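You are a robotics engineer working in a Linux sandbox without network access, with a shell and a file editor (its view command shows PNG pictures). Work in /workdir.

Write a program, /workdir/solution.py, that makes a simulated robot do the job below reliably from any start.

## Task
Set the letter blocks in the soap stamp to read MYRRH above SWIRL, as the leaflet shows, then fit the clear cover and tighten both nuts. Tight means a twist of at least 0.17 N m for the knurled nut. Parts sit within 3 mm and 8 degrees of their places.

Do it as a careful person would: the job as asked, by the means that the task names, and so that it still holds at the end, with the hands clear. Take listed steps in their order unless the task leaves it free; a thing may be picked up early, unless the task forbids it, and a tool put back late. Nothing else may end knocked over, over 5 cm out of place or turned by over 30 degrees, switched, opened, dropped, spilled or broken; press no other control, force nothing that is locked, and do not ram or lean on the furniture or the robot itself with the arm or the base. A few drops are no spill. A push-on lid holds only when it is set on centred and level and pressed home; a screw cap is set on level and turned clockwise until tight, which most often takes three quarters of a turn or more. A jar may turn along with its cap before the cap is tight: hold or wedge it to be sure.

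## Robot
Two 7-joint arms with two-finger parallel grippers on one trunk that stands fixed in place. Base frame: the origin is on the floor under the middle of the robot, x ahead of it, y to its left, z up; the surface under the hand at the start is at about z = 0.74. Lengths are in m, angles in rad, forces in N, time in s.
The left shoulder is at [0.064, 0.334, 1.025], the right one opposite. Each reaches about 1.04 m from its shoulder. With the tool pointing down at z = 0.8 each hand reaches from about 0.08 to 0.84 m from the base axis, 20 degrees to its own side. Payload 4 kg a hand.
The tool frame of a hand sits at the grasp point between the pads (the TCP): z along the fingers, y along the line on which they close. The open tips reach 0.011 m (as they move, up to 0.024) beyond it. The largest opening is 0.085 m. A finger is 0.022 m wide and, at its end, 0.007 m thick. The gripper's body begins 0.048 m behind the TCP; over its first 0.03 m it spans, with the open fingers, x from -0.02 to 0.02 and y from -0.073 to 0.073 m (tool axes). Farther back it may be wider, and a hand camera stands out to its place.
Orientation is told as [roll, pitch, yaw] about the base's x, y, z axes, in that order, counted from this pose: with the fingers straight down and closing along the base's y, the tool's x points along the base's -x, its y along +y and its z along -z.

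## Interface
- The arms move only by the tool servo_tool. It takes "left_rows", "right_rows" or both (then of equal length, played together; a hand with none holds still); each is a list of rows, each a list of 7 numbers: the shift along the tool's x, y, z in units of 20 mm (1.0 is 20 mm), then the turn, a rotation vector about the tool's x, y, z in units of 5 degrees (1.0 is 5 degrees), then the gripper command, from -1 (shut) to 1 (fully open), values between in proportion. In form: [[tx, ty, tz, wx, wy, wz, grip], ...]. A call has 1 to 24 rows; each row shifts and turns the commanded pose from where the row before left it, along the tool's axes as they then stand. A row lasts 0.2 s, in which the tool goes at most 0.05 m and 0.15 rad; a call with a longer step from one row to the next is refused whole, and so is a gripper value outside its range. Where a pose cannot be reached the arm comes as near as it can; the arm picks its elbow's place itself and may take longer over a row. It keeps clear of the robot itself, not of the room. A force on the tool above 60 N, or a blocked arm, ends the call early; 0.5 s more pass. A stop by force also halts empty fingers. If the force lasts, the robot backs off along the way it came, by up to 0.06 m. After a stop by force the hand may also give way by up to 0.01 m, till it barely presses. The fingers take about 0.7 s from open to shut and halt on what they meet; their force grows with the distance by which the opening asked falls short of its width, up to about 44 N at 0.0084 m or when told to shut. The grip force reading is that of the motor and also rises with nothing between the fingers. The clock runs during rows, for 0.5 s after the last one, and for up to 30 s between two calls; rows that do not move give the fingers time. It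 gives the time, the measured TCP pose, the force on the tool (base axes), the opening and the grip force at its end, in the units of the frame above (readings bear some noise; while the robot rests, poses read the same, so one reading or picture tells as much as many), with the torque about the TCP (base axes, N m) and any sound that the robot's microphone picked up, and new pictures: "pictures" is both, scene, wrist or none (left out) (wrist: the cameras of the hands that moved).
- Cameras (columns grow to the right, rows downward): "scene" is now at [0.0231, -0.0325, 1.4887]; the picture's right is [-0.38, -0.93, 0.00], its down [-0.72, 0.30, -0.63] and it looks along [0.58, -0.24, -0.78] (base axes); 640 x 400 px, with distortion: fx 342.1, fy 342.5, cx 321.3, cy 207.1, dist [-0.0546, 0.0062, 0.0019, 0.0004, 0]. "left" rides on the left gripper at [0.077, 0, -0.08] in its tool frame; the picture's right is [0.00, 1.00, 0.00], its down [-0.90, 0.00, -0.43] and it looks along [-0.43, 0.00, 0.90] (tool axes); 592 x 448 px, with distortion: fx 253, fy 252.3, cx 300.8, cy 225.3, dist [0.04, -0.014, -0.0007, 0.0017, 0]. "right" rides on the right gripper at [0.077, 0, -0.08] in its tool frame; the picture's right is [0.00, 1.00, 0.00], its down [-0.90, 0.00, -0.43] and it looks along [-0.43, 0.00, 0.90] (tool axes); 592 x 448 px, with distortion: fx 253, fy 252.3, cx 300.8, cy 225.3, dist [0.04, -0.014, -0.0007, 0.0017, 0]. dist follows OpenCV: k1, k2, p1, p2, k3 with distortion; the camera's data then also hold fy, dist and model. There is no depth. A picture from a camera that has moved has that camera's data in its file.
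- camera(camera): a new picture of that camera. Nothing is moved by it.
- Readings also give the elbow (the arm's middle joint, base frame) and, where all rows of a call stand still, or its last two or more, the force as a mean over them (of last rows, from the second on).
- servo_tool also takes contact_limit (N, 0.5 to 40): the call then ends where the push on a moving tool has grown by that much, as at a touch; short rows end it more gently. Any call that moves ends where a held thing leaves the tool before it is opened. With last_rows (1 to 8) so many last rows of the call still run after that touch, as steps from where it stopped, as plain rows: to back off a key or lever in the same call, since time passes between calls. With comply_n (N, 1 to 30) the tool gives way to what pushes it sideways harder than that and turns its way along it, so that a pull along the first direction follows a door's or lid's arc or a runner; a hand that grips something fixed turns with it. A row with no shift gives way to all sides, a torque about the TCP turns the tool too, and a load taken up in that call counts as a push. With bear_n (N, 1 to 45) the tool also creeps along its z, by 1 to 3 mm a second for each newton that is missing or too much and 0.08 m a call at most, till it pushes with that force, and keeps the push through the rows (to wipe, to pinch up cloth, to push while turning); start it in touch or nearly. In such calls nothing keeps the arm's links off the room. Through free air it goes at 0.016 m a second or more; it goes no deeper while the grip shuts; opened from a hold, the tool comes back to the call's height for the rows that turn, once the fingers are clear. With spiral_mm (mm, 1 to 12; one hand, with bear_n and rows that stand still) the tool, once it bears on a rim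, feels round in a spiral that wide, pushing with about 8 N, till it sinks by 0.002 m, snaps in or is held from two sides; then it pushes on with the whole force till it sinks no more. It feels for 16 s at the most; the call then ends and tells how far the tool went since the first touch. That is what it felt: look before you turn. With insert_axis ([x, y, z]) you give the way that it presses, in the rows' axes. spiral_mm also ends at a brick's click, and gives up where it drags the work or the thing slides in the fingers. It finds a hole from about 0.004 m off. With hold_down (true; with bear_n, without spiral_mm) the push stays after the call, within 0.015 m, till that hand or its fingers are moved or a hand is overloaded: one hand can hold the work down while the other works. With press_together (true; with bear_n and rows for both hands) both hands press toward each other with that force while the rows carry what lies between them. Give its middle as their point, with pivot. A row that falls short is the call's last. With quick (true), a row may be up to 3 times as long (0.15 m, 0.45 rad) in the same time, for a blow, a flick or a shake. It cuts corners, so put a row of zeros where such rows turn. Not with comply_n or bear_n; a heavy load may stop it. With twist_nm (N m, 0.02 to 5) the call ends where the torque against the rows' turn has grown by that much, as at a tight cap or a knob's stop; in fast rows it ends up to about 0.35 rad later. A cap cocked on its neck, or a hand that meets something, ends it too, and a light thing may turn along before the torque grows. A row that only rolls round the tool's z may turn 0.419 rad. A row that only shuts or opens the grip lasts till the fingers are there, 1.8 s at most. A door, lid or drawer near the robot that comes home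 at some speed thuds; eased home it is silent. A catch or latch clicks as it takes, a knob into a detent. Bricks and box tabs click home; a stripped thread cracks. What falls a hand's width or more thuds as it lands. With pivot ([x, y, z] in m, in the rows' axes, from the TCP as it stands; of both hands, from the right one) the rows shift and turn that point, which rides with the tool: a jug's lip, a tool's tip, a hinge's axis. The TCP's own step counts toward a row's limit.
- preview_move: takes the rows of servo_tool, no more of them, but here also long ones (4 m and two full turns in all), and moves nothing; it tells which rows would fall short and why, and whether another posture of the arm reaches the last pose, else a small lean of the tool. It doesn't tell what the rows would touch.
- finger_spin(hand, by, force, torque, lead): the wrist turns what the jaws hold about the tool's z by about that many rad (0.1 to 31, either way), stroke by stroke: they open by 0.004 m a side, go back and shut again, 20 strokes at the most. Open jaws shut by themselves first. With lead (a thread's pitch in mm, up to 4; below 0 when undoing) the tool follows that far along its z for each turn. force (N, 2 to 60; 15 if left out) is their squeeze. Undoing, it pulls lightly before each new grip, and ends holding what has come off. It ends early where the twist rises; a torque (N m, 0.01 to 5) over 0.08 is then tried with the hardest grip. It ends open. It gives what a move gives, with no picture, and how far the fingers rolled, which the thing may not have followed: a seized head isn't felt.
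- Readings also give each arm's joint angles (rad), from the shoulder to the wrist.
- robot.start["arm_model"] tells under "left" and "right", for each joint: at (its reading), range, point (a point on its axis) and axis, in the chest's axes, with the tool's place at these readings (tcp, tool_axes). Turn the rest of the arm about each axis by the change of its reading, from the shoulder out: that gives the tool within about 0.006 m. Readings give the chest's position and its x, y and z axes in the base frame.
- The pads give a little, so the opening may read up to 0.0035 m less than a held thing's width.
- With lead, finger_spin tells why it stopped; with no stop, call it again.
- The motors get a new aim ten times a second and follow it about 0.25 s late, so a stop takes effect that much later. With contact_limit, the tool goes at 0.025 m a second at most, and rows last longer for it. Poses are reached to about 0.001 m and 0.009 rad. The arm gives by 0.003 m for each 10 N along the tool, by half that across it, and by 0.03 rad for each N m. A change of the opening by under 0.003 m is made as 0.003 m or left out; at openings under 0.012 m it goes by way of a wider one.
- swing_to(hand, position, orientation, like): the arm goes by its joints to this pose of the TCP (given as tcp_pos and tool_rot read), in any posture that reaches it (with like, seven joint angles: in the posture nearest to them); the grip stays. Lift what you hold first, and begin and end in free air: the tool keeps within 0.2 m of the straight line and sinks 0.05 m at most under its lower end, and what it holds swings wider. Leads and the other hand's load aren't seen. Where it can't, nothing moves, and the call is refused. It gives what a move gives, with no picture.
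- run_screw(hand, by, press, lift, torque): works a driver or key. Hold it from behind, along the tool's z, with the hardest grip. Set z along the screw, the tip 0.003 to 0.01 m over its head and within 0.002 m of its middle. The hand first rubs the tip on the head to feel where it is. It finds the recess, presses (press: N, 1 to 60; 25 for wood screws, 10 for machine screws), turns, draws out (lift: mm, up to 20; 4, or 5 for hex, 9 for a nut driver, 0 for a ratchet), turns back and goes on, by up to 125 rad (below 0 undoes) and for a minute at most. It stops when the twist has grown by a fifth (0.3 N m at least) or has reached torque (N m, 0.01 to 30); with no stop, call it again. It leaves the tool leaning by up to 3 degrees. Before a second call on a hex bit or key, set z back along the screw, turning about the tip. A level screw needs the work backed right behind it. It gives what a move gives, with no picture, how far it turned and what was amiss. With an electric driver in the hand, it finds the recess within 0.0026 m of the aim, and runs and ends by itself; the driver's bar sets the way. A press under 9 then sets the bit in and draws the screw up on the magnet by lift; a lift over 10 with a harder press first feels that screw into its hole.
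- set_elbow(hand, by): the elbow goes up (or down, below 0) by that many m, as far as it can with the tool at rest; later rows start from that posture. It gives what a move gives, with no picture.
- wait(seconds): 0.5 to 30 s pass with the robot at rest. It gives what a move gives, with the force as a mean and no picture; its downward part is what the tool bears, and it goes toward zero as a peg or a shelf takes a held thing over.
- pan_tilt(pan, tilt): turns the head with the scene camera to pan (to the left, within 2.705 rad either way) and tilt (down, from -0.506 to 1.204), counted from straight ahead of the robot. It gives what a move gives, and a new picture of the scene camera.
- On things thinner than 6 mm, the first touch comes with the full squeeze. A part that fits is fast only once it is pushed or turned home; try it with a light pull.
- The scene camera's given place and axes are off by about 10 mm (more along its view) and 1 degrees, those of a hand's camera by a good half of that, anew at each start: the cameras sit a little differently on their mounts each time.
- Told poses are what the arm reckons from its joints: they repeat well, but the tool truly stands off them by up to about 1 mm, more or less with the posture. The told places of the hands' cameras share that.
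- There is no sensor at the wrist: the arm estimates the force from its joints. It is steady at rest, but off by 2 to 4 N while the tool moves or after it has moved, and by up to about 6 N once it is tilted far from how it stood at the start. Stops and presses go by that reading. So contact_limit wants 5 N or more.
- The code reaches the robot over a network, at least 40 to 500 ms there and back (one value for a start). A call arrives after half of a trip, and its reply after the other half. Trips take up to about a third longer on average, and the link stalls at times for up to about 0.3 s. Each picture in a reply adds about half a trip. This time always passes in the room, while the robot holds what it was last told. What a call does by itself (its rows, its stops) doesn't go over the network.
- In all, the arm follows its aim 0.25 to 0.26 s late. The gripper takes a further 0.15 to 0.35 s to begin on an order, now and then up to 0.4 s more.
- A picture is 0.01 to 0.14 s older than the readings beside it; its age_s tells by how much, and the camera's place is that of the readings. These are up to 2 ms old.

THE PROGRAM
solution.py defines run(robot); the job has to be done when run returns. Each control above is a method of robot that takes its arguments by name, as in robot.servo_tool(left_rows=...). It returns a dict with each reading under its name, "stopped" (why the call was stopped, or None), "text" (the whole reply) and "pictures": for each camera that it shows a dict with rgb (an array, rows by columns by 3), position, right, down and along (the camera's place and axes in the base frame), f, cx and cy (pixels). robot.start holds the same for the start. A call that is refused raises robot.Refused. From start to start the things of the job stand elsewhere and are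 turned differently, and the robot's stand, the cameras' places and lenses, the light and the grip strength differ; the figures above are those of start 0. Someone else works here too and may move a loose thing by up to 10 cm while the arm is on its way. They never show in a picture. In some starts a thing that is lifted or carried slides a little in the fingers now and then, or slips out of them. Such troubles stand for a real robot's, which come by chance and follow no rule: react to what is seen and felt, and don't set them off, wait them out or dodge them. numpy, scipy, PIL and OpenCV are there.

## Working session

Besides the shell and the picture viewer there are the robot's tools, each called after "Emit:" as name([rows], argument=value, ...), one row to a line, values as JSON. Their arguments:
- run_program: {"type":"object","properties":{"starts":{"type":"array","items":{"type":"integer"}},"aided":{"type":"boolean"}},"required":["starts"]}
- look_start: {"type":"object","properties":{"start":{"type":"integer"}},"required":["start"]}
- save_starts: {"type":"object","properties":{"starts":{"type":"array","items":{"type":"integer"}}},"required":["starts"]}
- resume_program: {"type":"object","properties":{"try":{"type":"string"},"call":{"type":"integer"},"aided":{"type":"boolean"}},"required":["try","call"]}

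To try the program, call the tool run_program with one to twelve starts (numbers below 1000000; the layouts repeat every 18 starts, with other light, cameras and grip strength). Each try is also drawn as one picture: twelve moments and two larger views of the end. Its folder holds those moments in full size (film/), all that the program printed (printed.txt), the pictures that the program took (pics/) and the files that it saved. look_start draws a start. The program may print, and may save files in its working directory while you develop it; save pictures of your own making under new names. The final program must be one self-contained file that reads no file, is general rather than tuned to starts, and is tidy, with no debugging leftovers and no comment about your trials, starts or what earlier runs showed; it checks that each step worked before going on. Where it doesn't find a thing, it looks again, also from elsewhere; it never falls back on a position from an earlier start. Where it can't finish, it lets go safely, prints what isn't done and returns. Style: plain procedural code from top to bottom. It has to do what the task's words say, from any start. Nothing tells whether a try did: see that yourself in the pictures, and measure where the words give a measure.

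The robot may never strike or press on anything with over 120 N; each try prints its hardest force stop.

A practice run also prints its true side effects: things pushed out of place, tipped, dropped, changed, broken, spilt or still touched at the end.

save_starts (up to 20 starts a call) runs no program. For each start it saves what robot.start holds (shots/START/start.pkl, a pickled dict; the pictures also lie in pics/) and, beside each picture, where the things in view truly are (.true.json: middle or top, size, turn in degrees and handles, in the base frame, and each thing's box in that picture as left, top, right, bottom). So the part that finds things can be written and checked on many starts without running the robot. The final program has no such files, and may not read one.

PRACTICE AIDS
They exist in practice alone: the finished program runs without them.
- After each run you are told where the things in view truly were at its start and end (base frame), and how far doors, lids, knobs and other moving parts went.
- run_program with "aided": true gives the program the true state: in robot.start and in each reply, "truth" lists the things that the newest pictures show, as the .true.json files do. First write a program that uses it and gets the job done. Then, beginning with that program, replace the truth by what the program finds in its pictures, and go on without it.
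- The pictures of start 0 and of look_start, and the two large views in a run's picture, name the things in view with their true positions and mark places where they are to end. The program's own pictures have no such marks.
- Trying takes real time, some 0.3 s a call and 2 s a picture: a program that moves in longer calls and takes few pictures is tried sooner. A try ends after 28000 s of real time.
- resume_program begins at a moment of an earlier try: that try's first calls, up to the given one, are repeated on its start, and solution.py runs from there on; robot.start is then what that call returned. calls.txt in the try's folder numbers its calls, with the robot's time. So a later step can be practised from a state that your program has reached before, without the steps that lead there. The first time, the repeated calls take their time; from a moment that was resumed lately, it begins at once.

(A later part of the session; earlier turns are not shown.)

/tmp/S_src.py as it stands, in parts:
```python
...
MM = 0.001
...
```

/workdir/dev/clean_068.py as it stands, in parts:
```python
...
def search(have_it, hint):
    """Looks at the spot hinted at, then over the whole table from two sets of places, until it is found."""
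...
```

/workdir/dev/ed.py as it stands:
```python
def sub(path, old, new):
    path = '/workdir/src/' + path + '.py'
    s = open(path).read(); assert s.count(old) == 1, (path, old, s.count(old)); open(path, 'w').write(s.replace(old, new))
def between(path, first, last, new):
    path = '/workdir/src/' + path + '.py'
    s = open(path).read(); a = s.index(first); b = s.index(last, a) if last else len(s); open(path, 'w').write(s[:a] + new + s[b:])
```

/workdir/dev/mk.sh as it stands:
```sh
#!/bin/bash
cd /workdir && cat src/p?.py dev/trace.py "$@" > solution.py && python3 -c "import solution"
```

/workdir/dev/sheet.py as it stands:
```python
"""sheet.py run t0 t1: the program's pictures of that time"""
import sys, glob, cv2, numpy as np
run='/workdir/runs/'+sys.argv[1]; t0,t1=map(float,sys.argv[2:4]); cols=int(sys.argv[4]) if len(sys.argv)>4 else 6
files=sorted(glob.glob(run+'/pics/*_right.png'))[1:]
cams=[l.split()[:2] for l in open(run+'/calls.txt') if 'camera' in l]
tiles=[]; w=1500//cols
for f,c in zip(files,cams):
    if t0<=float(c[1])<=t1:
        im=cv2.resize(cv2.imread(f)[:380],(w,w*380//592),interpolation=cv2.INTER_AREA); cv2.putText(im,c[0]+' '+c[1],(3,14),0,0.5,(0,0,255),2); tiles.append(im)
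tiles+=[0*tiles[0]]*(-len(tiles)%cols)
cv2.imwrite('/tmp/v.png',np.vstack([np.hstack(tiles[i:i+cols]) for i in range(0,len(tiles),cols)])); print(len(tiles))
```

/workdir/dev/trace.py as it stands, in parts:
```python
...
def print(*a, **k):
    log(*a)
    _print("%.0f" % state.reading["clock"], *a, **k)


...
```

Emit:
run_program(starts=[312,313,314,315,316,317,318,319,320,321,322,323])

```text
start 312: the program ran to its end; ended at 1029 s after 316 calls; force stops 0; side effects: none; picture: runs/069_start312/film.png
truly, at the start (base frame, m): stamp body middle [0.538, -0.25, 0.768], turned -90.0 degrees; letter m block middle [0.615, -0.192, 0.754], turned -177.0 degrees; letter y block middle [0.721, -0.508, 0.754], turned -131.0 degrees; letter r block middle [0.451, -0.439, 0.754], turned 168.0 degrees; letter r block middle [0.619, -0.235, 0.754], turned 140.0 degrees; letter h block middle [0.716, -0.085, 0.754], turned -1.0 degrees; letter s block middle [0.491, -0.469, 0.754], turned -119.0 degrees; letter w block middle [0.615, -0.301, 0.754], turned -110.0 degrees; letter i block middle [0.425, 0.047, 0.754], turned -3.0 degrees; letter r block middle [0.667, -0.513, 0.754], turned -144.0 degrees; letter l block middle [0.48, -0.087, 0.754], turned -37.0 degrees; stamp cover middle [0.686, -0.301, 0.755], turned -90.0 degrees; knurled nut middle [0.436, -0.281, 0.748], turned -172.0 degrees; knurled nut middle [0.392, -0.3, 0.748], turned 86.0 degrees; letter n block middle [0.56, -0.068, 0.759], turned -90.0 degrees; letter o block middle [0.56, -0.114, 0.759], turned -90.0 degrees
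truly, at the end (base frame, m): stamp body middle [0.385, -0.178, 0.768], turned -90.0 degrees; letter m block middle [0.403, -0.146, 0.76], turned -90.0 degrees; letter y block middle [0.403, -0.162, 0.76], turned -90.0 degrees; letter r block middle [0.403, -0.195, 0.76], turned -90.0 degrees; letter r block middle [0.403, -0.178, 0.76], turned -89.0 degrees; letter h block middle [0.404, -0.212, 0.76], turned -90.0 degrees; letter s block middle [0.367, -0.146, 0.76], turned -90.0 degrees; letter w block middle [0.367, -0.162, 0.76], turned -90.0 degrees; letter i block middle [0.367, -0.179, 0.76], turned -90.0 degrees; letter r block middle [0.368, -0.195, 0.76], turned -90.0 degrees; letter l block middle [0.367, -0.212, 0.76], turned -90.0 degrees; stamp cover middle [0.385, -0.178, 0.79], turned -90.0 degrees; knurled nut middle [0.385, -0.12, 0.791], turned 159.0 degrees; knurled nut middle [0.386, -0.236, 0.791], turned -131.0 degrees; spacer ring middle [0.496, 0.22, 0.745], turned -90.0 degrees; letter u block middle [0.56, -0.432, 0.759], turned -90.0 degrees
Trying again to set H in socket 5: the fingers did not close on the part as they should.
Done: the stamp reads MYRRH above SWIRL, the cover is on and both nuts are tight.

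start 313: the program ran to its end; ended at 1062 s after 335 calls; force stops 0; side effects: none; picture: runs/069_start313/film.png
truly, at the start (base frame, m): stamp body middle [0.538, -0.41, 0.768], turned -93.0 degrees; letter m block middle [0.412, -0.401, 0.754], turned 171.0 degrees; letter y block middle [0.364, -0.527, 0.754], turned 115.0 degrees; letter r block middle [0.684, -0.531, 0.754], turned 165.0 degrees; letter r block middle [0.621, -0.726, 0.754], turned 71.0 degrees; letter h block middle [0.541, -0.064, 0.754], turned -36.0 degrees; letter s block middle [0.447, -0.364, 0.754], turned -31.0 degrees; letter w block middle [0.618, -0.482, 0.754], turned 144.0 degrees; letter i block middle [0.407, -0.36, 0.754], turned 49.0 degrees; letter r block middle [0.627, -0.372, 0.754], turned -164.0 degrees; letter l block middle [0.477, -0.242, 0.754], turned -172.0 degrees; stamp cover middle [0.703, -0.296, 0.755], turned 76.0 degrees; knurled nut middle [0.792, -0.148, 0.748], turned 61.0 degrees; knurled nut middle [0.353, -0.589, 0.748], turned -28.0 degrees; spacer ring middle [0.491, 0.013, 0.745], turned -90.0 degrees; letter u block middle [0.56, -0.582, 0.759], turned -90.0 degrees
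truly, at the end (base frame, m): stamp body middle [0.386, -0.219, 0.768], turned -90.0 degrees; letter m block middle [0.404, -0.186, 0.76], turned -90.0 degrees; letter y block middle [0.404, -0.202, 0.76], turned -90.0 degrees; letter r block middle [0.404, -0.235, 0.76], turned -90.0 degrees; letter r block middle [0.368, -0.235, 0.76], turned -90.0 degrees; letter h block middle [0.404, -0.251, 0.76], turned -90.0 degrees; letter s block middle [0.368, -0.185, 0.76], turned -90.0 degrees; letter w block middle [0.368, -0.202, 0.76], turned -90.0 degrees; letter i block middle [0.368, -0.218, 0.76], turned -90.0 degrees; letter r block middle [0.404, -0.218, 0.76], turned -90.0 degrees; letter l block middle [0.368, -0.252, 0.76], turned -90.0 degrees; stamp cover middle [0.387, -0.219, 0.79], turned 90.0 degrees; knurled nut middle [0.386, -0.277, 0.791], turned -90.0 degrees; knurled nut middle [0.386, -0.161, 0.791], turned -35.0 degrees; dish slat middle [0.508, 0.42, 0.744], turned -88.0 degrees; dowelled rail middle [0.578, 0.22, 0.799], turned -90.0 degrees
Trying again to set H in socket 5: the fingers did not close on the part as they should.
Done: the stamp reads MYRRH above SWIRL, the cover is on and both nuts are tight.

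start 314: the program ran to its end; ended at 1080 s after 342 calls; force stops 0; side effects: none; picture: runs/069_start314/film.png
truly, at the start (base frame, m): stamp body middle [0.599, -0.263, 0.768], turned -95.0 degrees; letter m block middle [0.752, -0.098, 0.754], turned 63.0 degrees; letter y block middle [0.413, -0.401, 0.754], turned -148.0 degrees; letter r block middle [0.751, -0.469, 0.754], turned -76.0 degrees; letter r block middle [0.518, -0.375, 0.754], turned -79.0 degrees; letter h block middle [0.739, -0.422, 0.754], turned -157.0 degrees; letter s block middle [0.482, -0.503, 0.754], turned -69.0 degrees; letter w block middle [0.439, -0.551, 0.754], turned 148.0 degrees; letter i block middle [0.78, -0.273, 0.754], turned -31.0 degrees; letter r block middle [0.719, -0.523, 0.754], turned 36.0 degrees; letter l block middle [0.499, -0.007, 0.754], turned 5.0 degrees; stamp cover middle [0.706, -0.268, 0.755], turned -98.0 degrees; knurled nut middle [0.778, -0.224, 0.748], turned -108.0 degrees; knurled nut middle [0.492, -0.248, 0.748], turned -33.0 degrees; letter n block middle [0.61, -0.068, 0.759], turned -90.0 degrees; letter o block middle [0.61, -0.114, 0.759], turned -90.0 degrees
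truly, at the end (base frame, m): stamp body middle [0.386, -0.221, 0.768], turned -90.0 degrees; letter m block middle [0.404, -0.188, 0.76], turned -90.0 degrees; letter y block middle [0.404, -0.204, 0.76], turned -90.0 degrees; letter r block middle [0.404, -0.237, 0.76], turned -90.0 degrees; letter r block middle [0.404, -0.221, 0.76], turned -90.0 degrees; letter h block middle [0.404, -0.253, 0.76], turned -90.0 degrees; letter s block middle [0.368, -0.188, 0.76], turned -90.0 degrees; letter w block middle [0.368, -0.205, 0.76], turned -89.0 degrees; letter i block middle [0.368, -0.221, 0.76], turned -90.0 degrees; letter r block middle [0.369, -0.238, 0.76], turned -90.0 degrees; letter l block middle [0.369, -0.254, 0.76], turned -90.0 degrees; stamp cover middle [0.387, -0.221, 0.79], turned -90.0 degrees; knurled nut middle [0.387, -0.279, 0.791], turned 104.0 degrees; knurled nut middle [0.386, -0.163, 0.791], turned -43.0 degrees; spacer ring middle [0.546, 0.22, 0.745], turned -90.0 degrees; letter u block middle [0.61, -0.432, 0.759], turned -90.0 degrees
Trying again to set R in socket 3: the fingers did not close on the part as they should.
Done: the stamp reads MYRRH above SWIRL, the cover is on and both nuts are tight.

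start 315: the program ran to its end; ended at 1038 s after 315 calls; force stops 0; side effects: none; picture: runs/069_start315/film.png
truly, at the start (base frame, m): stamp body middle [0.368, -0.115, 0.768], turned -113.0 degrees; letter m block middle [0.6, -0.272, 0.754], turned 94.0 degrees; letter y block middle [0.566, -0.627, 0.754], turned 127.0 degrees; letter r block middle [0.65, -0.197, 0.754], turned 169.0 degrees; letter r block middle [0.545, -0.185, 0.754], turned 163.0 degrees; letter h block middle [0.427, 0.026, 0.754], turned 77.0 degrees; letter s block middle [0.554, -0.312, 0.754], turned -68.0 degrees; letter w block middle [0.707, -0.521, 0.754], turned 127.0 degrees; letter i block middle [0.673, -0.277, 0.754], turned -32.0 degrees; letter r block middle [0.389, -0.583, 0.754], turned 105.0 degrees; letter l block middle [0.477, -0.061, 0.754], turned -67.0 degrees; stamp cover middle [0.391, -0.411, 0.755], turned -105.0 degrees; knurled nut middle [0.587, -0.221, 0.748], turned 117.0 degrees; knurled nut middle [0.469, -0.22, 0.748], turned -69.0 degrees; letter n block middle [0.56, -0.068, 0.759], turned -90.0 degrees; letter o block middle [0.56, -0.114, 0.759], turned -90.0 degrees
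truly, at the end (base frame, m): stamp body middle [0.385, -0.22, 0.768], turned -89.0 degrees; letter m block middle [0.402, -0.187, 0.76], turned -89.0 degrees; letter y block middle [0.402, -0.204, 0.76], turned -89.0 degrees; letter r block middle [0.403, -0.236, 0.76], turned -89.0 degrees; letter r block middle [0.403, -0.22, 0.76], turned -89.0 degrees; letter h block middle [0.403, -0.253, 0.76], turned -89.0 degrees; letter s block middle [0.366, -0.188, 0.76], turned -89.0 degrees; letter w block middle [0.366, -0.204, 0.76], turned -89.0 degrees; letter i block middle [0.367, -0.22, 0.76], turned -89.0 degrees; letter r block middle [0.367, -0.237, 0.76], turned -89.0 degrees; letter l block middle [0.367, -0.253, 0.76], turned -89.0 degrees; stamp cover middle [0.385, -0.219, 0.79], turned -89.0 degrees; knurled nut middle [0.385, -0.278, 0.791], turned -78.0 degrees; knurled nut middle [0.384, -0.162, 0.791], turned -74.0 degrees; spacer ring middle [0.496, 0.22, 0.745], turned -90.0 degrees; letter u block middle [0.56, -0.432, 0.759], turned -90.0 degrees
Trying again to set R in socket 3: the fingers did not close on the part as they should.
Done: the stamp reads MYRRH above SWIRL, the cover is on and both nuts are tight.

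start 316: the program ran to its end; ended at 1355 s after 466 calls; force stops 0; side effects: none; picture: runs/069_start316/film.png
truly, at the start (base frame, m): stamp body middle [0.668, -0.226, 0.768], turned -85.0 degrees; letter m block middle [0.661, 0.082, 0.754], turned -22.0 degrees; letter y block middle [0.573, -0.256, 0.754], turned 165.0 degrees; letter r block middle [0.84, -0.175, 0.754], turned -127.0 degrees; letter r block middle [0.553, -0.171, 0.754], turned 179.0 degrees; letter h block middle [0.529, 0.062, 0.754], turned -170.0 degrees; letter s block middle [0.602, -0.425, 0.754], turned 49.0 degrees; letter w block middle [0.544, -0.463, 0.754], turned 46.0 degrees; letter i block middle [0.655, -0.337, 0.754], turned -153.0 degrees; letter r block middle [0.718, -0.593, 0.754], turned 27.0 degrees; letter l block middle [0.773, -0.082, 0.754], turned -64.0 degrees; stamp cover middle [0.763, -0.25, 0.755], turned -87.0 degrees; knurled nut middle [0.476, -0.057, 0.748], turned 168.0 degrees; knurled nut middle [0.847, -0.096, 0.748], turned -94.0 degrees; letter u block middle [0.66, -0.432, 0.759], turned -90.0 degrees; letter t block middle [0.66, -0.386, 0.759], turned -90.0 degrees
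truly, at the end (base frame, m): stamp body middle [0.385, -0.22, 0.768], turned -90.0 degrees; letter m block middle [0.404, -0.187, 0.76], turned -90.0 degrees; letter y block middle [0.403, -0.204, 0.76], turned -90.0 degrees; letter r block middle [0.403, -0.236, 0.76], turned -90.0 degrees; letter r block middle [0.403, -0.22, 0.76], turned -90.0 degrees; letter h block middle [0.403, -0.253, 0.76], turned -90.0 degrees; letter s block middle [0.368, -0.187, 0.76], turned -90.0 degrees; letter w block middle [0.368, -0.204, 0.76], turned -90.0 degrees; letter i block middle [0.367, -0.22, 0.76], turned -90.0 degrees; letter r block middle [0.367, -0.236, 0.76], turned -90.0 degrees; letter l block middle [0.367, -0.253, 0.76], turned -90.0 degrees; stamp cover middle [0.385, -0.221, 0.79], turned -89.0 degrees; knurled nut middle [0.385, -0.162, 0.791], turned 127.0 degrees; knurled nut middle [0.385, -0.278, 0.791], turned 83.0 degrees; spacer ring middle [0.596, 0.22, 0.745], turned -90.0 degrees; spacer ring middle [0.591, 0.163, 0.745], turned -90.0 degrees
Trying again to set M in socket 1: the fingers did not close on the part as they should.
Trying again to set W in socket 7: the part slipped out of the fingers.
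Trying again to set L in socket 10: the part slipped out of the fingers.
Trying again to tighten nut 1: the nut did not come tight on the cover.
Done: the stamp reads MYRRH above SWIRL, the cover is on and both nuts are tight.

start 317: the program ran to its end; ended at 1126 s after 344 calls; force stops 0; side effects: none; picture: runs/069_start317/film.png
truly, at the start (base frame, m): stamp body middle [0.588, -0.3, 0.768], turned -90.0 degrees; letter m block middle [0.744, -0.122, 0.754], turned 21.0 degrees; letter y block middle [0.787, -0.312, 0.754], turned 67.0 degrees; letter r block middle [0.648, -0.295, 0.754], turned -9.0 degrees; letter r block middle [0.481, -0.298, 0.754], turned 63.0 degrees; letter h block middle [0.472, -0.091, 0.754], turned 177.0 degrees; letter s block middle [0.751, -0.474, 0.754], turned 2.0 degrees; letter w block middle [0.55, -0.621, 0.754], turned -32.0 degrees; letter i block middle [0.546, -0.46, 0.754], turned -147.0 degrees; letter r block middle [0.796, -0.252, 0.754], turned 152.0 degrees; letter l block middle [0.505, -0.181, 0.754], turned 100.0 degrees; stamp cover middle [0.713, -0.3, 0.755], turned -87.0 degrees; knurled nut middle [0.784, -0.168, 0.748], turned -74.0 degrees; knurled nut middle [0.552, -0.407, 0.748], turned -43.0 degrees; letter a block middle [0.666, -0.026, 0.759], turned -90.0 degrees; spacer ring middle [0.541, 0.113, 0.745], turned -90.0 degrees
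truly, at the end (base frame, m): stamp body middle [0.386, -0.218, 0.768], turned -90.0 degrees; letter m block middle [0.404, -0.184, 0.76], turned -90.0 degrees; letter y block middle [0.403, -0.201, 0.76], turned -90.0 degrees; letter r block middle [0.403, -0.218, 0.76], turned -90.0 degrees; letter r block middle [0.403, -0.234, 0.76], turned -90.0 degrees; letter h block middle [0.403, -0.25, 0.76], turned -90.0 degrees; letter s block middle [0.368, -0.185, 0.76], turned -90.0 degrees; letter w block middle [0.367, -0.201, 0.76], turned -90.0 degrees; letter i block middle [0.367, -0.217, 0.76], turned -90.0 degrees; letter r block middle [0.368, -0.234, 0.76], turned -90.0 degrees; letter l block middle [0.368, -0.25, 0.76], turned -90.0 degrees; stamp cover middle [0.386, -0.218, 0.79], turned -90.0 degrees; knurled nut middle [0.386, -0.276, 0.791], turned 133.0 degrees; knurled nut middle [0.386, -0.16, 0.791], turned -45.0 degrees; spacer ring middle [0.546, 0.17, 0.745], turned -90.0 degrees; letter t block middle [0.61, -0.436, 0.759], turned -90.0 degrees
Done: the stamp reads MYRRH above SWIRL, the cover is on and both nuts are tight.

start 318: the program ran to its end; ended at 1093 s after 312 calls; force stops 0; side effects: none; picture: runs/069_start318/film.png
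truly, at the start (base frame, m): stamp body middle [0.437, -0.246, 0.768], turned 141.0 degrees; letter m block middle [0.46, -0.078, 0.754], turned 164.0 degrees; letter y block middle [0.591, -0.595, 0.754], turned 87.0 degrees; letter r block middle [0.609, -0.167, 0.754], turned 164.0 degrees; letter r block middle [0.571, -0.637, 0.754], turned -77.0 degrees; letter h block middle [0.521, 0.076, 0.754], turned -120.0 degrees; letter s block middle [0.464, -0.543, 0.754], turned 67.0 degrees; letter w block middle [0.488, -0.348, 0.754], turned -166.0 degrees; letter i block middle [0.682, -0.173, 0.754], turned 156.0 degrees; letter r block middle [0.666, -0.463, 0.754], turned 66.0 degrees; letter l block middle [0.513, -0.093, 0.754], turned 15.0 degrees; stamp cover middle [0.64, -0.26, 0.755], turned 18.0 degrees; knurled nut middle [0.691, -0.116, 0.748], turned 64.0 degrees; knurled nut middle [0.713, -0.447, 0.748], turned -63.0 degrees; letter n block middle [0.56, -0.068, 0.759], turned -90.0 degrees; letter u block middle [0.56, -0.432, 0.759], turned -90.0 degrees
truly, at the end (base frame, m): stamp body middle [0.385, -0.219, 0.768], turned -90.0 degrees; letter m block middle [0.403, -0.187, 0.76], turned -90.0 degrees; letter y block middle [0.403, -0.203, 0.76], turned -90.0 degrees; letter r block middle [0.403, -0.219, 0.76], turned -91.0 degrees; letter r block middle [0.367, -0.236, 0.76], turned -90.0 degrees; letter h block middle [0.402, -0.252, 0.76], turned -90.0 degrees; letter s block middle [0.367, -0.186, 0.76], turned -90.0 degrees; letter w block middle [0.367, -0.202, 0.76], turned -90.0 degrees; letter i block middle [0.367, -0.219, 0.76], turned -90.0 degrees; letter r block middle [0.403, -0.236, 0.76], turned -91.0 degrees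; letter l block middle [0.367, -0.252, 0.76], turned -91.0 degrees; stamp cover middle [0.384, -0.218, 0.79], turned 90.0 degrees; knurled nut middle [0.385, -0.161, 0.791], turned 61.0 degrees; knurled nut middle [0.385, -0.277, 0.791], turned 105.0 degrees; spacer ring middle [0.496, 0.22, 0.745], turned -90.0 degrees; letter u block middle [0.56, -0.432, 0.759], turned -90.0 degrees
Trying again to set M in socket 1: the fingers did not close on the part as they should.
Done: the stamp reads MYRRH above SWIRL, the cover is on and both nuts are tight.

start 319: the program ran to its end; ended at 1137 s after 329 calls; force stops 0; side effects: none; picture: runs/069_start319/film.png
truly, at the start (base frame, m): stamp body middle [0.435, -0.223, 0.768], turned -132.0 degrees; letter m block middle [0.747, -0.009, 0.754], turned -26.0 degrees; letter y block middle [0.461, -0.47, 0.754], turned 32.0 degrees; letter r block middle [0.494, -0.345, 0.754], turned 176.0 degrees; letter r block middle [0.721, -0.457, 0.754], turned -68.0 degrees; letter h block middle [0.791, -0.002, 0.754], turned -150.0 degrees; letter s block middle [0.635, -0.587, 0.754], turned -60.0 degrees; letter w block middle [0.494, -0.533, 0.754], turned -146.0 degrees; letter i block middle [0.537, -0.287, 0.754], turned 15.0 degrees; letter r block middle [0.496, -0.062, 0.754], turned -61.0 degrees; letter l block middle [0.708, -0.033, 0.754], turned -131.0 degrees; stamp cover middle [0.637, -0.245, 0.755], turned 47.0 degrees; knurled nut middle [0.421, -0.059, 0.748], turned 130.0 degrees; knurled nut middle [0.692, -0.371, 0.748], turned 115.0 degrees; letter n block middle [0.56, -0.068, 0.759], turned -90.0 degrees; letter o block middle [0.56, -0.114, 0.759], turned -90.0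 degrees
truly, at the end (base frame, m): stamp body middle [0.384, -0.22, 0.768], turned -90.0 degrees; letter m block middle [0.402, -0.186, 0.76], turned -90.0 degrees; letter y block middle [0.402, -0.203, 0.76], turned -90.0 degrees; letter r block middle [0.402, -0.219, 0.76], turned -90.0 degrees; letter r block middle [0.366, -0.236, 0.76], turned -90.0 degrees; letter h block middle [0.402, -0.252, 0.76], turned -90.0 degrees; letter s block middle [0.366, -0.186, 0.76], turned -90.0 degrees; letter w block middle [0.366, -0.203, 0.76], turned -90.0 degrees; letter i block middle [0.366, -0.219, 0.76], turned -90.0 degrees; letter r block middle [0.402, -0.236, 0.76], turned -90.0 degrees; letter l block middle [0.366, -0.252, 0.76], turned -90.0 degrees; stamp cover middle [0.384, -0.219, 0.79], turned 90.0 degrees; knurled nut middle [0.384, -0.162, 0.791], turned 128.0 degrees; knurled nut middle [0.384, -0.278, 0.791], turned -78.0 degrees; spacer ring middle [0.496, 0.22, 0.745], turned -90.0 degrees; letter u block middle [0.56, -0.432, 0.759], turned -90.0 degrees
Done: the stamp reads MYRRH above SWIRL, the cover is on and both nuts are tight.

start 320: the program ran to its end; ended at 1134 s after 360 calls; force stops 0; side effects: none; picture: runs/069_start320/film.png
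truly, at the start (base frame, m): stamp body middle [0.486, -0.232, 0.768], turned 51.0 degrees; letter m block middle [0.511, -0.337, 0.754], turned -25.0 degrees; letter y block middle [0.548, -0.359, 0.754], turned -12.0 degrees; letter r block middle [0.535, -0.455, 0.754], turned 54.0 degrees; letter r block middle [0.788, -0.597, 0.754], turned 171.0 degrees; letter h block middle [0.72, -0.244, 0.754], turned -160.0 degrees; letter s block middle [0.521, -0.616, 0.754], turned 53.0 degrees; letter w block middle [0.739, -0.674, 0.754], turned 23.0 degrees; letter i block middle [0.674, -0.009, 0.754], turned -65.0 degrees; letter r block middle [0.509, -0.671, 0.754], turned -128.0 degrees; letter l block middle [0.719, -0.07, 0.754], turned 8.0 degrees; stamp cover middle [0.669, -0.353, 0.755], turned 144.0 degrees; knurled nut middle [0.784, -0.382, 0.748], turned 73.0 degrees; knurled nut middle [0.729, -0.542, 0.748], turned -152.0 degrees; letter u block middle [0.61, -0.532, 0.759], turned -90.0 degrees; letter t block middle [0.61, -0.486, 0.759], turned -90.0 degrees
truly, at the end (base frame, m): stamp body middle [0.386, -0.221, 0.768], turned 90.0 degrees; letter m block middle [0.403, -0.189, 0.76], turned -90.0 degrees; letter y block middle [0.404, -0.205, 0.76], turned -90.0 degrees; letter r block middle [0.403, -0.222, 0.76], turned -90.0 degrees; letter r block middle [0.367, -0.238, 0.76], turned -90.0 degrees; letter h block middle [0.403, -0.254, 0.76], turned -90.0 degrees; letter s block middle [0.367, -0.188, 0.76], turned -90.0 degrees; letter w block middle [0.367, -0.205, 0.76], turned -90.0 degrees; letter i block middle [0.367, -0.221, 0.76], turned -90.0 degrees; letter r block middle [0.403, -0.238, 0.76], turned -90.0 degrees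; letter l block middle [0.368, -0.254, 0.76], turned -90.0 degrees; stamp cover middle [0.385, -0.221, 0.79], turned -90.0 degrees; knurled nut middle [0.386, -0.163, 0.791], turned 99.0 degrees; knurled nut middle [0.386, -0.279, 0.791], turned 2.0 degrees; letter t block middle [0.61, -0.486, 0.759], turned -90.0 degrees; dowelled rail middle [0.628, 0.27, 0.799], turned -90.0 degrees
Trying again to tighten nut 1: the fingers did not close on the part as they should.
Done: the stamp reads MYRRH above SWIRL, the cover is on and both nuts are tight.

start 321: the program ran to its end; ended at 1192 s after 356 calls; force stops 0; side effects: none; picture: runs/069_start321/film.png
truly, at the start (base frame, m): stamp body middle [0.542, -0.356, 0.768], turned -90.0 degrees; letter m block middle [0.669, -0.123, 0.754], turned 48.0 degrees; letter y block middle [0.711, -0.476, 0.754], turned 41.0 degrees; letter r block middle [0.68, -0.523, 0.754], turned 160.0 degrees; letter r block middle [0.387, -0.523, 0.754], turned 113.0 degrees; letter h block middle [0.724, -0.257, 0.754], turned -167.0 degrees; letter s block middle [0.592, -0.716, 0.754], turned 133.0 degrees; letter w block middle [0.447, -0.271, 0.754], turned -153.0 degrees; letter i block middle [0.406, -0.252, 0.754], turned -141.0 degrees; letter r block middle [0.409, -0.307, 0.754], turned -176.0 degrees; letter l block middle [0.505, -0.204, 0.754], turned -22.0 degrees; stamp cover middle [0.65, -0.325, 0.755], turned -85.0 degrees; knurled nut middle [0.432, -0.177, 0.748], turned 157.0 degrees; knurled nut middle [0.432, -0.541, 0.748], turned -165.0 degrees; spacer ring middle [0.491, 0.063, 0.745], turned -90.0 degrees; letter u block middle [0.56, -0.532, 0.759], turned -90.0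 degrees
truly, at the end (base frame, m): stamp body middle [0.385, -0.221, 0.768], turned -90.0 degrees; letter m block middle [0.403, -0.188, 0.76], turned -90.0 degrees; letter y block middle [0.403, -0.205, 0.76], turned -90.0 degrees; letter r block middle [0.403, -0.237, 0.76], turned -91.0 degrees; letter r block middle [0.367, -0.237, 0.76], turned -90.0 degrees; letter h block middle [0.403, -0.254, 0.76], turned -90.0 degrees; letter s block middle [0.367, -0.188, 0.76], turned -90.0 degrees; letter w block middle [0.367, -0.205, 0.76], turned -90.0 degrees; letter i block middle [0.367, -0.221, 0.76], turned -90.0 degrees; letter r block middle [0.403, -0.221, 0.76], turned -90.0 degrees; letter l block middle [0.367, -0.254, 0.76], turned -90.0 degrees; stamp cover middle [0.386, -0.22, 0.79], turned -90.0 degrees; knurled nut middle [0.385, -0.163, 0.791], turned 126.0 degrees; knurled nut middle [0.385, -0.279, 0.791], turned 13.0 degrees; letter t block middle [0.56, -0.486, 0.759], turned -90.0 degrees; dowelled rail middle [0.578, 0.27, 0.799], turned -90.0 degrees
Trying again to set R in socket 9: the part slipped out of the fingers.
Done: the stamp reads MYRRH above SWIRL, the cover is on and both nuts are tight.

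start 322: the program ran to its end; ended at 1075 s after 336 calls; force stops 0; side effects: none; picture: runs/069_start322/film.png
truly, at the start (base frame, m): stamp body middle [0.579, -0.259, 0.768], turned -97.0 degrees; letter m block middle [0.551, -0.098, 0.754], turned 48.0 degrees; letter y block middle [0.558, -0.477, 0.754], turned 76.0 degrees; letter r block middle [0.635, -0.613, 0.754], turned 110.0 degrees; letter r block middle [0.477, -0.304, 0.754], turned -29.0 degrees; letter h block middle [0.721, -0.014, 0.754], turned 82.0 degrees; letter s block middle [0.487, -0.486, 0.754], turned 84.0 degrees; letter w block middle [0.425, -0.351, 0.754], turned -106.0 degrees; letter i block middle [0.751, -0.457, 0.754], turned 85.0 degrees; letter r block middle [0.497, -0.233, 0.754], turned 162.0 degrees; letter l block middle [0.738, -0.053, 0.754], turned -167.0 degrees; stamp cover middle [0.714, -0.26, 0.755], turned -94.0 degrees; knurled nut middle [0.739, -0.121, 0.748], turned -96.0 degrees; knurled nut middle [0.685, -0.606, 0.748], turned -66.0 degrees; letter n block middle [0.61, -0.068, 0.759], turned -90.0 degrees; spacer ring middle [0.541, 0.163, 0.745], turned -90.0 degrees
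truly, at the end (base frame, m): stamp body middle [0.386, -0.219, 0.768], turned -90.0 degrees; letter m block middle [0.403, -0.187, 0.76], turned -90.0 degrees; letter y block middle [0.404, -0.203, 0.76], turned -90.0 degrees; letter r block middle [0.368, -0.236, 0.76], turned -90.0 degrees; letter r block middle [0.404, -0.236, 0.76], turned -90.0 degrees; letter h block middle [0.404, -0.252, 0.76], turned -90.0 degrees; letter s block middle [0.368, -0.186, 0.76], turned -90.0 degrees; letter w block middle [0.367, -0.203, 0.76], turned -90.0 degrees; letter i block middle [0.367, -0.219, 0.76], turned -90.0 degrees; letter r block middle [0.404, -0.219, 0.76], turned -90.0 degrees; letter l block middle [0.368, -0.253, 0.76], turned -90.0 degrees; stamp cover middle [0.385, -0.22, 0.79], turned -90.0 degrees; knurled nut middle [0.386, -0.161, 0.791], turned -102.0 degrees; knurled nut middle [0.386, -0.277, 0.791], turned 110.0 degrees; spacer ring middle [0.546, 0.22, 0.745], turned -90.0 degrees; letter u block middle [0.61, -0.432, 0.759], turned -90.0 degrees
Trying again to set M in socket 1: the part slipped out of the fingers.
Done: the stamp reads MYRRH above SWIRL, the cover is on and both nuts are tight.

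start 323: the program ran to its end; ended at 1044 s after 314 calls; force stops 0; side effects: none; picture: runs/069_start323/film.png
truly, at the start (base frame, m): stamp body middle [0.549, -0.294, 0.768], turned -99.0 degrees; letter m block middle [0.474, -0.075, 0.754], turned -93.0 degrees; letter y block middle [0.728, -0.659, 0.754], turned -99.0 degrees; letter r block middle [0.423, -0.316, 0.754], turned 114.0 degrees; letter r block middle [0.461, -0.641, 0.754], turned 8.0 degrees; letter h block middle [0.448, -0.235, 0.754], turned 157.0 degrees; letter s block middle [0.368, -0.459, 0.754], turned 6.0 degrees; letter w block middle [0.471, -0.346, 0.754], turned -80.0 degrees; letter i block middle [0.727, -0.418, 0.754], turned -175.0 degrees; letter r block middle [0.414, -0.176, 0.754], turned 22.0 degrees; letter l block middle [0.436, 0.023, 0.754], turned 92.0 degrees; stamp cover middle [0.69, -0.3, 0.755], turned -112.0 degrees; knurled nut middle [0.357, -0.139, 0.748], turned 80.0 degrees; knurled nut middle [0.466, -0.439, 0.748], turned -171.0 degrees; letter n block middle [0.56, -0.118, 0.759], turned -90.0 degrees; letter o block middle [0.56, -0.164, 0.759], turned -90.0 degrees
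truly, at the end (base frame, m): stamp body middle [0.384, -0.22, 0.768], turned -90.0 degrees; letter m block middle [0.402, -0.187, 0.76], turned -90.0 degrees; letter y block middle [0.402, -0.204, 0.76], turned -90.0 degrees; letter r block middle [0.402, -0.22, 0.76], turned -90.0 degrees; letter r block middle [0.366, -0.236, 0.76], turned -90.0 degrees; letter h block middle [0.402, -0.253, 0.76], turned -90.0 degrees; letter s block middle [0.366, -0.187, 0.76], turned -90.0 degrees; letter w block middle [0.366, -0.204, 0.76], turned -90.0 degrees; letter i block middle [0.367, -0.22, 0.76], turned -90.0 degrees; letter r block middle [0.402, -0.236, 0.76], turned -90.0 degrees; letter l block middle [0.367, -0.253, 0.76], turned -90.0 degrees; stamp cover middle [0.385, -0.22, 0.79], turned -90.0 degrees; knurled nut middle [0.384, -0.162, 0.791], turned 17.0 degrees; knurled nut middle [0.384, -0.278, 0.791], turned 7.0 degrees; letter t block middle [0.56, -0.436, 0.759], turned -90.0 degrees; letter u block middle [0.56, -0.482, 0.759], turned -90.0 degrees
Trying again to set Y in socket 2: the fingers did not close on the part as they should.
Done: the stamp reads MYRRH above SWIRL, the cover is on and both nuts are tight.
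```

```bash
cd /workdir; grep -n -B8 -A22 "finger_spin" runs/069_start316/calls.txt | head -75 | awk -F'[-:]' '{printf "%s | ", $2}'; echo; python3 - <<'EOF'
import subprocess
L=[l.split() for l in open('/workdir/runs/069_start316/calls.txt') if l[0].isdigit()]
t=[float(l[1]) for l in L if 'finger_spin' in l][0]
subprocess.run(['python3','/workdir/dev/sheet.py','069_start316',str(t-60),str(t+120),'5'])
EOF
```

```text
308 627.9 s swing_to | 309 629.4 s servo_tool | 310 631.5 s servo_tool | 311 633.5 s servo_tool | 312 633.6 s camera | 313 634.5 s servo_tool | 314 636.8 s servo_tool | 315 637.9 s wait | 316 658.2 s finger_spin | 317 659.3 s servo_tool | 318 661.3 s servo_tool | 319 665.9 s swing_to | 320 667.3 s servo_tool | 321 668.0 s servo_tool | 322 673.3 s swing_to | 323 673.4 s camera | 324 680.2 s swing_to | 325 680.3 s camera | 326 687.2 s swing_to | 327 687.3 s camera | 328 689.1 s swing_to | 329 689.1 s camera | 330 691.9 s swing_to | 331 693.1 s servo_tool | 332 696.9 s servo_tool | 333 698.2 s servo_tool | 334 700.4 s servo_tool | 335 704.9 s servo_tool | 336 706.4 s servo_tool | 337 707.6 s servo_tool | 338 709.2 s servo_tool |  | 378 786.7 s servo_tool | 379 788.8 s servo_tool | 380 790.5 s servo_tool | 381 790.5 s camera | 382 791.4 s servo_tool | 383 793.3 s servo_tool | 384 798.4 s servo_tool | 385 799.4 s wait | 386 858.4 s finger_spin | 387 859.1 s servo_tool | 388 860.2 s wait | 389 919.1 s finger_spin | 390 919.8 s servo_tool | 391 920.9 s wait | 392 980.3 s finger_spin | 393 981.1 s servo_tool | 394 982.2 s wait | 395 995.8 s finger_spin | 396 996.9 s wait | 397 1008.9 s finger_spin | 398 1009.9 s wait | 399 1022.2 s finger_spin | 400 1023.2 s servo_tool | 401 1024.3 s servo_tool | 402 1026.3 s servo_tool | 403 1030.9 s swing_to | 404 1032.3 s servo_tool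 | 405 1034.7 s swing_to | 406 1034.8 s camera | 407 1036.1 s servo_tool | 408 1037.8 s servo_tool | 409 1039.5 s servo_tool | 410 1045.0 s servo_tool | 411 1046.8 s servo_tool | 412 1049.5 s servo_tool | 413 1050.6 s servo_tool | 414 1052.0 s servo_tool | 415 1055.1 s swing_to | 416 1055.2 s camera | 417 1057.4 s servo_tool | 418 1062.7 s swing_to | 419 1062.8 s camera | 420 1064.7 s servo_tool | 
15
```

View /tmp/v.png

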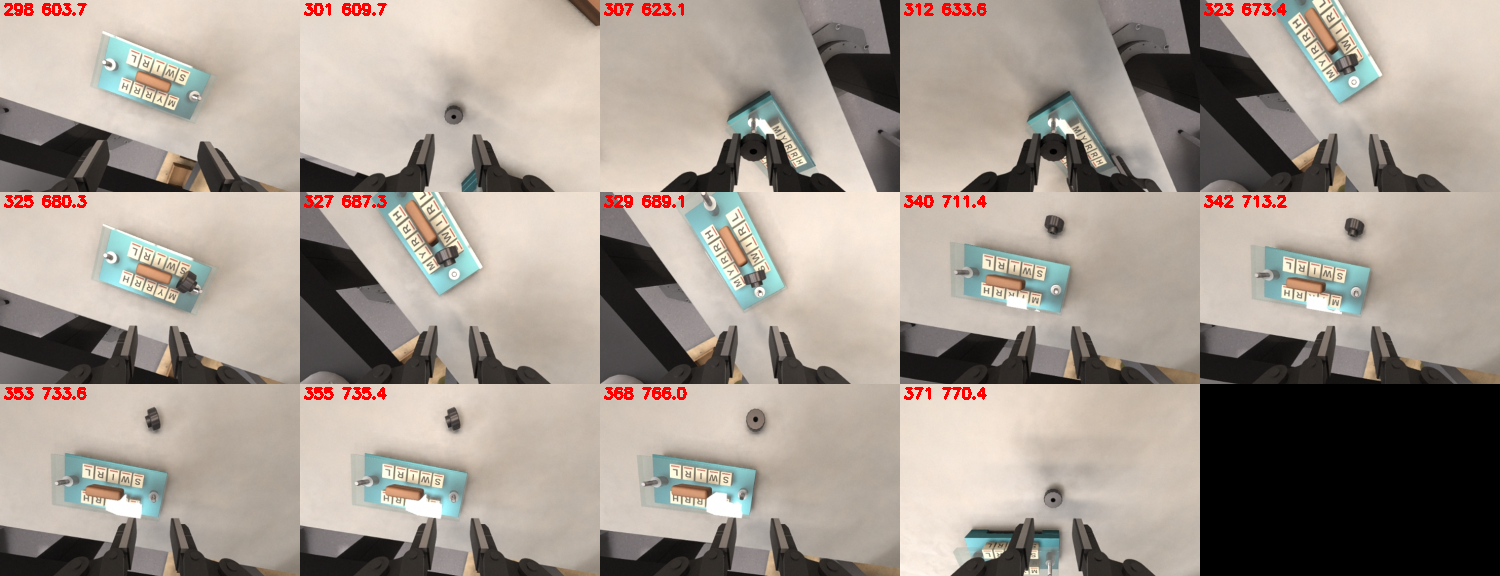

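```bash
cd /workdir; cat > solution.py <<'EOF'
import math
def run(robot):
    def show(r):
        print(r["clock"], r["right_tcp_pos"], r["right_tool_rot"], r["right_width"], r["right_wrist_force"], r["right_torque"], r["right_joint angles"], r.get("fingers rolled"), r.get("strokes"), r["stopped"])
    print(robot.start["text"])
    show(robot.wait(seconds=0.5))
    r = robot.finger_spin(hand="right", by=4 * math.pi, force=15, torque=1.1 * 0.17, lead=1.0)
    print(r["text"])
EOF
```

```text
(no output)
```

Emit:
resume_program(try="069_start316", call=314)

```text
start 316: the program ran to its end; ended at 658 s after 2 calls; force stops 0; side effects: st frame is still touched; picture: runs/070_start316/film.png
truly, at the start (base frame, m): stamp body middle [0.668, -0.226, 0.768], turned -85.0 degrees; letter m block middle [0.661, 0.082, 0.754], turned -22.0 degrees; letter y block middle [0.573, -0.256, 0.754], turned 165.0 degrees; letter r block middle [0.84, -0.175, 0.754], turned -127.0 degrees; letter r block middle [0.553, -0.171, 0.754], turned 179.0 degrees; letter h block middle [0.529, 0.062, 0.754], turned -170.0 degrees; letter s block middle [0.602, -0.425, 0.754], turned 49.0 degrees; letter w block middle [0.544, -0.463, 0.754], turned 46.0 degrees; letter i block middle [0.655, -0.337, 0.754], turned -153.0 degrees; letter r block middle [0.718, -0.593, 0.754], turned 27.0 degrees; letter l block middle [0.773, -0.082, 0.754], turned -64.0 degrees; stamp cover middle [0.763, -0.25, 0.755], turned -87.0 degrees; knurled nut middle [0.476, -0.057, 0.748], turned 168.0 degrees; knurled nut middle [0.847, -0.096, 0.748], turned -94.0 degrees; letter u block middle [0.66, -0.432, 0.759], turned -90.0 degrees; letter t block middle [0.66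, -0.386, 0.759], turned -90.0 degrees
truly, at the end (base frame, m): stamp body middle [0.386, -0.22, 0.768], turned 90.0 degrees; letter m block middle [0.368, -0.253, 0.76], turned 90.0 degrees; letter y block middle [0.368, -0.236, 0.76], turned 90.0 degrees; letter r block middle [0.368, -0.204, 0.76], turned 90.0 degrees; letter r block middle [0.368, -0.22, 0.76], turned 90.0 degrees; letter h block middle [0.368, -0.187, 0.76], turned 90.0 degrees; letter s block middle [0.404, -0.253, 0.761], turned 90.0 degrees; letter w block middle [0.404, -0.237, 0.761], turned 90.0 degrees; letter i block middle [0.404, -0.22, 0.761], turned 90.0 degrees; letter r block middle [0.404, -0.204, 0.761], turned 90.0 degrees; letter l block middle [0.404, -0.187, 0.761], turned 90.0 degrees; stamp cover middle [0.386, -0.219, 0.79], turned 91.0 degrees; knurled nut middle [0.389, -0.259, 0.796], turned -13.0 degrees; knurled nut middle [0.847, -0.096, 0.748], turned -94.0 degrees; letter o block middle [0.66, -0.114, 0.759], turned -90.0 degrees; letter n block middle [0.66, -0.068, 0.759], turned -90.0 degrees
clock: 636.8
left_tcp_pos: [0.3859, -0.1556, 0.7644]
left_tool_rot: [0.0, -0.599, -1.572]
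left_wrist_force: [2.4, 0.6, 1.0]
left_torque: [0.14, 0.23, -0.08]
left_width: 0.0701
left_grasp_force: 39.7
left_joint angles: [0.892, 0.85, 0.197, 1.854, -1.613, 0.555, -0.878]
left_elbow: [0.2629, 0.0869, 1.3012]
right_tcp_pos: [0.3861, -0.2775, 0.823]
right_tool_rot: [0.0, 0.004, 0.974]
right_wrist_force: [0.5, 0.3, 3.1]
right_torque: [0.15, -0.12, 0.19]
right_width: 0.024
right_grasp_force: 40.1
right_joint angles: [0.887, 0.614, 1.028, 2.22, -0.805, 0.75, -1.47]
right_elbow: [0.223, -0.144, 1.3661]
right joints allow a turn about the tool's z of: [1.571, -6.283]
chest position: [-0.0, 0.0001, 1.0248]
chest axes: [[1.0, 0.0, 0.0], [0.0, 1.0, 0.0], [0.0, 0.0, 1.0]]
head pan, tilt: [-0.253, 0.881]
stopped in row 9 (right hand): the force on the tool changed by as much as was asked; the commanded pose now lies on the row's line, as far along as the tool got
637.9 [0.3862, -0.2774, 0.823] [0.0, 0.004, 0.974] 0.024 [0.6, 0.4, 1.9] [0.19, -0.13, 0.18] [0.887, 0.614, 1.028, 2.22, -0.805, 0.75, -1.47] None None None
clock: 658.2
left_tcp_pos: [0.386, -0.1558, 0.7639]
left_tool_rot: [0.0, -0.599, -1.572]
left_wrist_force: [1.1, 1.4, 0.1]
left_mean force: [0.35, 0.93, -0.22]
left_torque: [-0.16, 0.23, 0.17]
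left_width: 0.0701
left_grasp_force: 40.0
left_joint angles: [0.892, 0.852, 0.197, 1.854, -1.614, 0.555, -0.876]
left_elbow: [0.2641, 0.0858, 1.3007]
right_tcp_pos: [0.3862, -0.2765, 0.83]
right_tool_rot: [-0.003, 0.0, 3.07]
right_wrist_force: [-0.7, -0.7, 1.4]
right_mean force: [-0.79, -0.8, 1.38]
right_torque: [0.41, -0.24, 0.24]
right_width: 0.0
right_grasp_force: 32.4
right_joint angles: [0.461, 0.429, 0.398, 2.201, -0.312, 0.562, 0.098]
right_elbow: [0.2208, -0.2561, 1.4059]
chest position: [-0.0, 0.0001, 1.0248]
chest axes: [[1.0, 0.0, 0.0], [0.0, 1.0, 0.0], [0.0, 0.0, 1.0]]
head pan, tilt: [-0.253, 0.881]
fingers rolled: 1.047
strokes: 1
stopped: the grip shut on nothing
```

```bash
cd /workdir; cat > solution.py <<'EOF'
import math, cv2
def run(robot):
    p = robot.camera(camera="right")["pictures"]["right"]
EOF
```

```text
(no output)
```

Emit:
resume_program(try="069_start316", call=314)

```text
start 316: the program ran to its end; ended at 637 s after 1 calls; force stops 0; side effects: st frame is still touched; st nut0 is still touched; picture: runs/071_start316/film.png
truly, at the start (base frame, m): stamp body middle [0.668, -0.226, 0.768], turned -85.0 degrees; letter m block middle [0.661, 0.082, 0.754], turned -22.0 degrees; letter y block middle [0.573, -0.256, 0.754], turned 165.0 degrees; letter r block middle [0.84, -0.175, 0.754], turned -127.0 degrees; letter r block middle [0.553, -0.171, 0.754], turned 179.0 degrees; letter h block middle [0.529, 0.062, 0.754], turned -170.0 degrees; letter s block middle [0.602, -0.425, 0.754], turned 49.0 degrees; letter w block middle [0.544, -0.463, 0.754], turned 46.0 degrees; letter i block middle [0.655, -0.337, 0.754], turned -153.0 degrees; letter r block middle [0.718, -0.593, 0.754], turned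 27.0 degrees; letter l block middle [0.773, -0.082, 0.754], turned -64.0 degrees; stamp cover middle [0.763, -0.25, 0.755], turned -87.0 degrees; knurled nut middle [0.476, -0.057, 0.748], turned 168.0 degrees; knurled nut middle [0.847, -0.096, 0.748], turned -94.0 degrees; letter u block middle [0.66, -0.432, 0.759], turned -90.0 degrees; letter t block middle [0.66, -0.386, 0.759], turned -90.0 degrees
truly, at the end (base frame, m): stamp body middle [0.386, -0.219, 0.768], turned 90.0 degrees; letter m block middle [0.368, -0.252, 0.76], turned 90.0 degrees; letter y block middle [0.368, -0.236, 0.76], turned 90.0 degrees; letter r block middle [0.368, -0.203, 0.76], turned 90.0 degrees; letter r block middle [0.368, -0.22, 0.76], turned 90.0 degrees; letter h block middle [0.368, -0.187, 0.76], turned 90.0 degrees; letter s block middle [0.404, -0.253, 0.76], turned 90.0 degrees; letter w block middle [0.404, -0.236, 0.76], turned 90.0 degrees; letter i block middle [0.404, -0.22, 0.76], turned 90.0 degrees; letter r block middle [0.404, -0.203, 0.76], turned 90.0 degrees; letter l block middle [0.404, -0.187, 0.76], turned 90.0 degrees; stamp cover middle [0.385, -0.219, 0.79], turned 90.0 degrees; knurled nut middle [0.387, -0.276, 0.803], turned 12.0 degrees; knurled nut middle [0.847, -0.096, 0.748], turned -94.0 degrees; letter o block middle [0.66, -0.114, 0.759], turned -90.0 degrees; letter n block middle [0.66, -0.068, 0.759], turned -90.0 degrees
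```

```bash
cd /workdir; cp dev/clean_068.py solution.py; cat > dev/t102.py <<'EOF'
import glob, re, numpy as np
rows = {'nut': [], 'block': [], 'cover': []}
for p in sorted(glob.glob('/workdir/runs/0[3456]*/trace.txt')):
    T = open(p).read().splitlines(); kind = None
    for i, l in enumerate(T):
        s = l[8:]
        if s.startswith('>set_block'): kind = 'block'
        if s.startswith('>fit_cover'): kind = 'cover'
        if s.startswith('>tighten_nut'): kind = 'nut'
        if s.startswith('down') and kind:
            d = np.array(re.search(r'\[(.*?)\]', l).group(1).split(), float)[2]
            sp = [x for x in T[i + 1:i + 3] if x[8:].startswith('spiral')]
            rows[kind].append((d, np.array(re.search(r'\[(.*?)\]', sp[0]).group(1).split(), float)[2] if sp else None))
for k, r in rows.items():
    d = np.array([x[0] for x in r]); u, c = np.unique(np.floor(d), return_counts=True)
    print(k, dict(zip(u.astype(int).tolist(), c.tolist())))
    print('   after spiral', sorted((float(a), float(b)) for a, b in r if b is not None))
EOF
python3 dev/t102.py
```

```text
nut {-5: 1, -3: 2, -2: 2, -1: 3, 0: 138, 1: 32, 2: 1, 4: 2, 5: 13, 6: 41, 7: 7}
   after spiral [(5.1, -0.8), (5.1, -0.3), (5.5, -0.1), (5.5, -0.0), (5.6, -0.6), (5.6, -0.3), (5.6, -0.2), (5.6, 0.0), (5.6, 0.4), (5.7, 0.4), (5.8, 0.5), (5.8, 0.5), (5.9, 0.4), (6.0, -3.5), (6.0, -0.3), (6.0, 0.2), (6.1, -0.0), (6.1, 0.1), (6.1, 0.3), (6.1, 0.7), (6.1, 1.2), (6.2, 0.1), (6.2, 0.1), (6.2, 0.3), (6.2, 0.5), (6.3, -0.1), (6.3, 0.1), (6.3, 0.3), (6.3, 0.3), (6.3, 0.4), (6.3, 0.4), (6.3, 0.5), (6.3, 0.6), (6.4, -0.5), (6.4, 0.5), (6.4, 0.5), (6.4, 0.5), (6.5, 0.3), (6.5, 0.4), (6.5, 0.4), (6.6, 0.4), (6.6, 0.5), (6.6, 0.5), (6.6, 0.5), (6.6, 0.6), (6.6, 0.7), (6.8, 0.7), (6.8, 0.8), (6.8, 0.8), (6.8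, 0.8), (6.9, -0.1), (6.9, 0.5), (6.9, 0.7), (6.9, 0.7), (7.0, 1.0), (7.2, 0.9), (7.2, 1.1), (7.2, 1.3), (7.3, 1.1), (7.5, 1.3), (7.7, 1.7)]
block {-2: 1, -1: 9, 0: 849, 1: 270, 2: 45, 3: 25, 4: 7, 5: 3, 13: 2, 14: 42, 15: 14, 16: 3, 18: 1}
   after spiral [(13.3, 0.9), (13.7, 0.2), (14.0, 0.4), (14.1, 0.0), (14.1, 0.2), (14.1, 0.4), (14.2, 0.4), (14.2, 0.5), (14.2, 0.5), (14.2, 0.5), (14.3, 0.2), (14.3, 0.3), (14.3, 0.3), (14.3, 0.5), (14.3, 0.7), (14.4, 0.4), (14.4, 0.4), (14.4, 0.6), (14.4, 0.6), (14.4, 0.6), (14.5, 0.2), (14.5, 0.2), (14.5, 0.5), (14.5, 0.6), (14.5, 0.6), (14.5, 0.7), (14.5, 0.7), (14.5, 0.8), (14.5, 0.8), (14.6, 0.6), (14.6, 0.8), (14.6, 0.8), (14.7, 0.7), (14.7, 0.8), (14.7, 0.8), (14.8, 0.8), (14.8, 0.9), (14.8, 1.1), (14.9, 0.7), (14.9, 0.8), (14.9, 0.8), (14.9, 1.0), (14.9, 1.0), (14.9, 1.1), (15.0, 1.0), (15.0, 1.0), (15.0, 1.1), (15.0, 1.4), (15.1, 0.6), (15.1, 1.1), (15.1, 1.2), (15.2, 0.7), (15.3, 0.7), (15.4, 0.3), (15.4, 1.1), (15.7, 1.6), (15.8, 1.2), (15.8, 2.1), (16.0, 0.6), (16.0, 1.4), (16.1, 1.1), (18.3, 3.1)]
cover {-1: 14, 0: 92, 1: 7, 3: 1, 5: 3, 7: 1, 11: 1, 19: 2, 20: 5}
   after spiral [(11.9, 9.2), (19.4, -0.4), (19.7, 17.7), (20.1, 18.1), (20.2, 16.3), (20.3, 16.6), (20.4, 14.2), (20.5, 0.4)]
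```

```bash
cd /workdir/dev; cat > e123.py <<'EOF'
from ed import sub
sub('p7', 'early = min(entry - 1.5 * MM, 9 * MM)', 'early = min(entry - 3.5 * MM, 9 * MM)')
EOF
python3 e123.py; cd ..; dev/mk.sh
```

```text
(no output)
```

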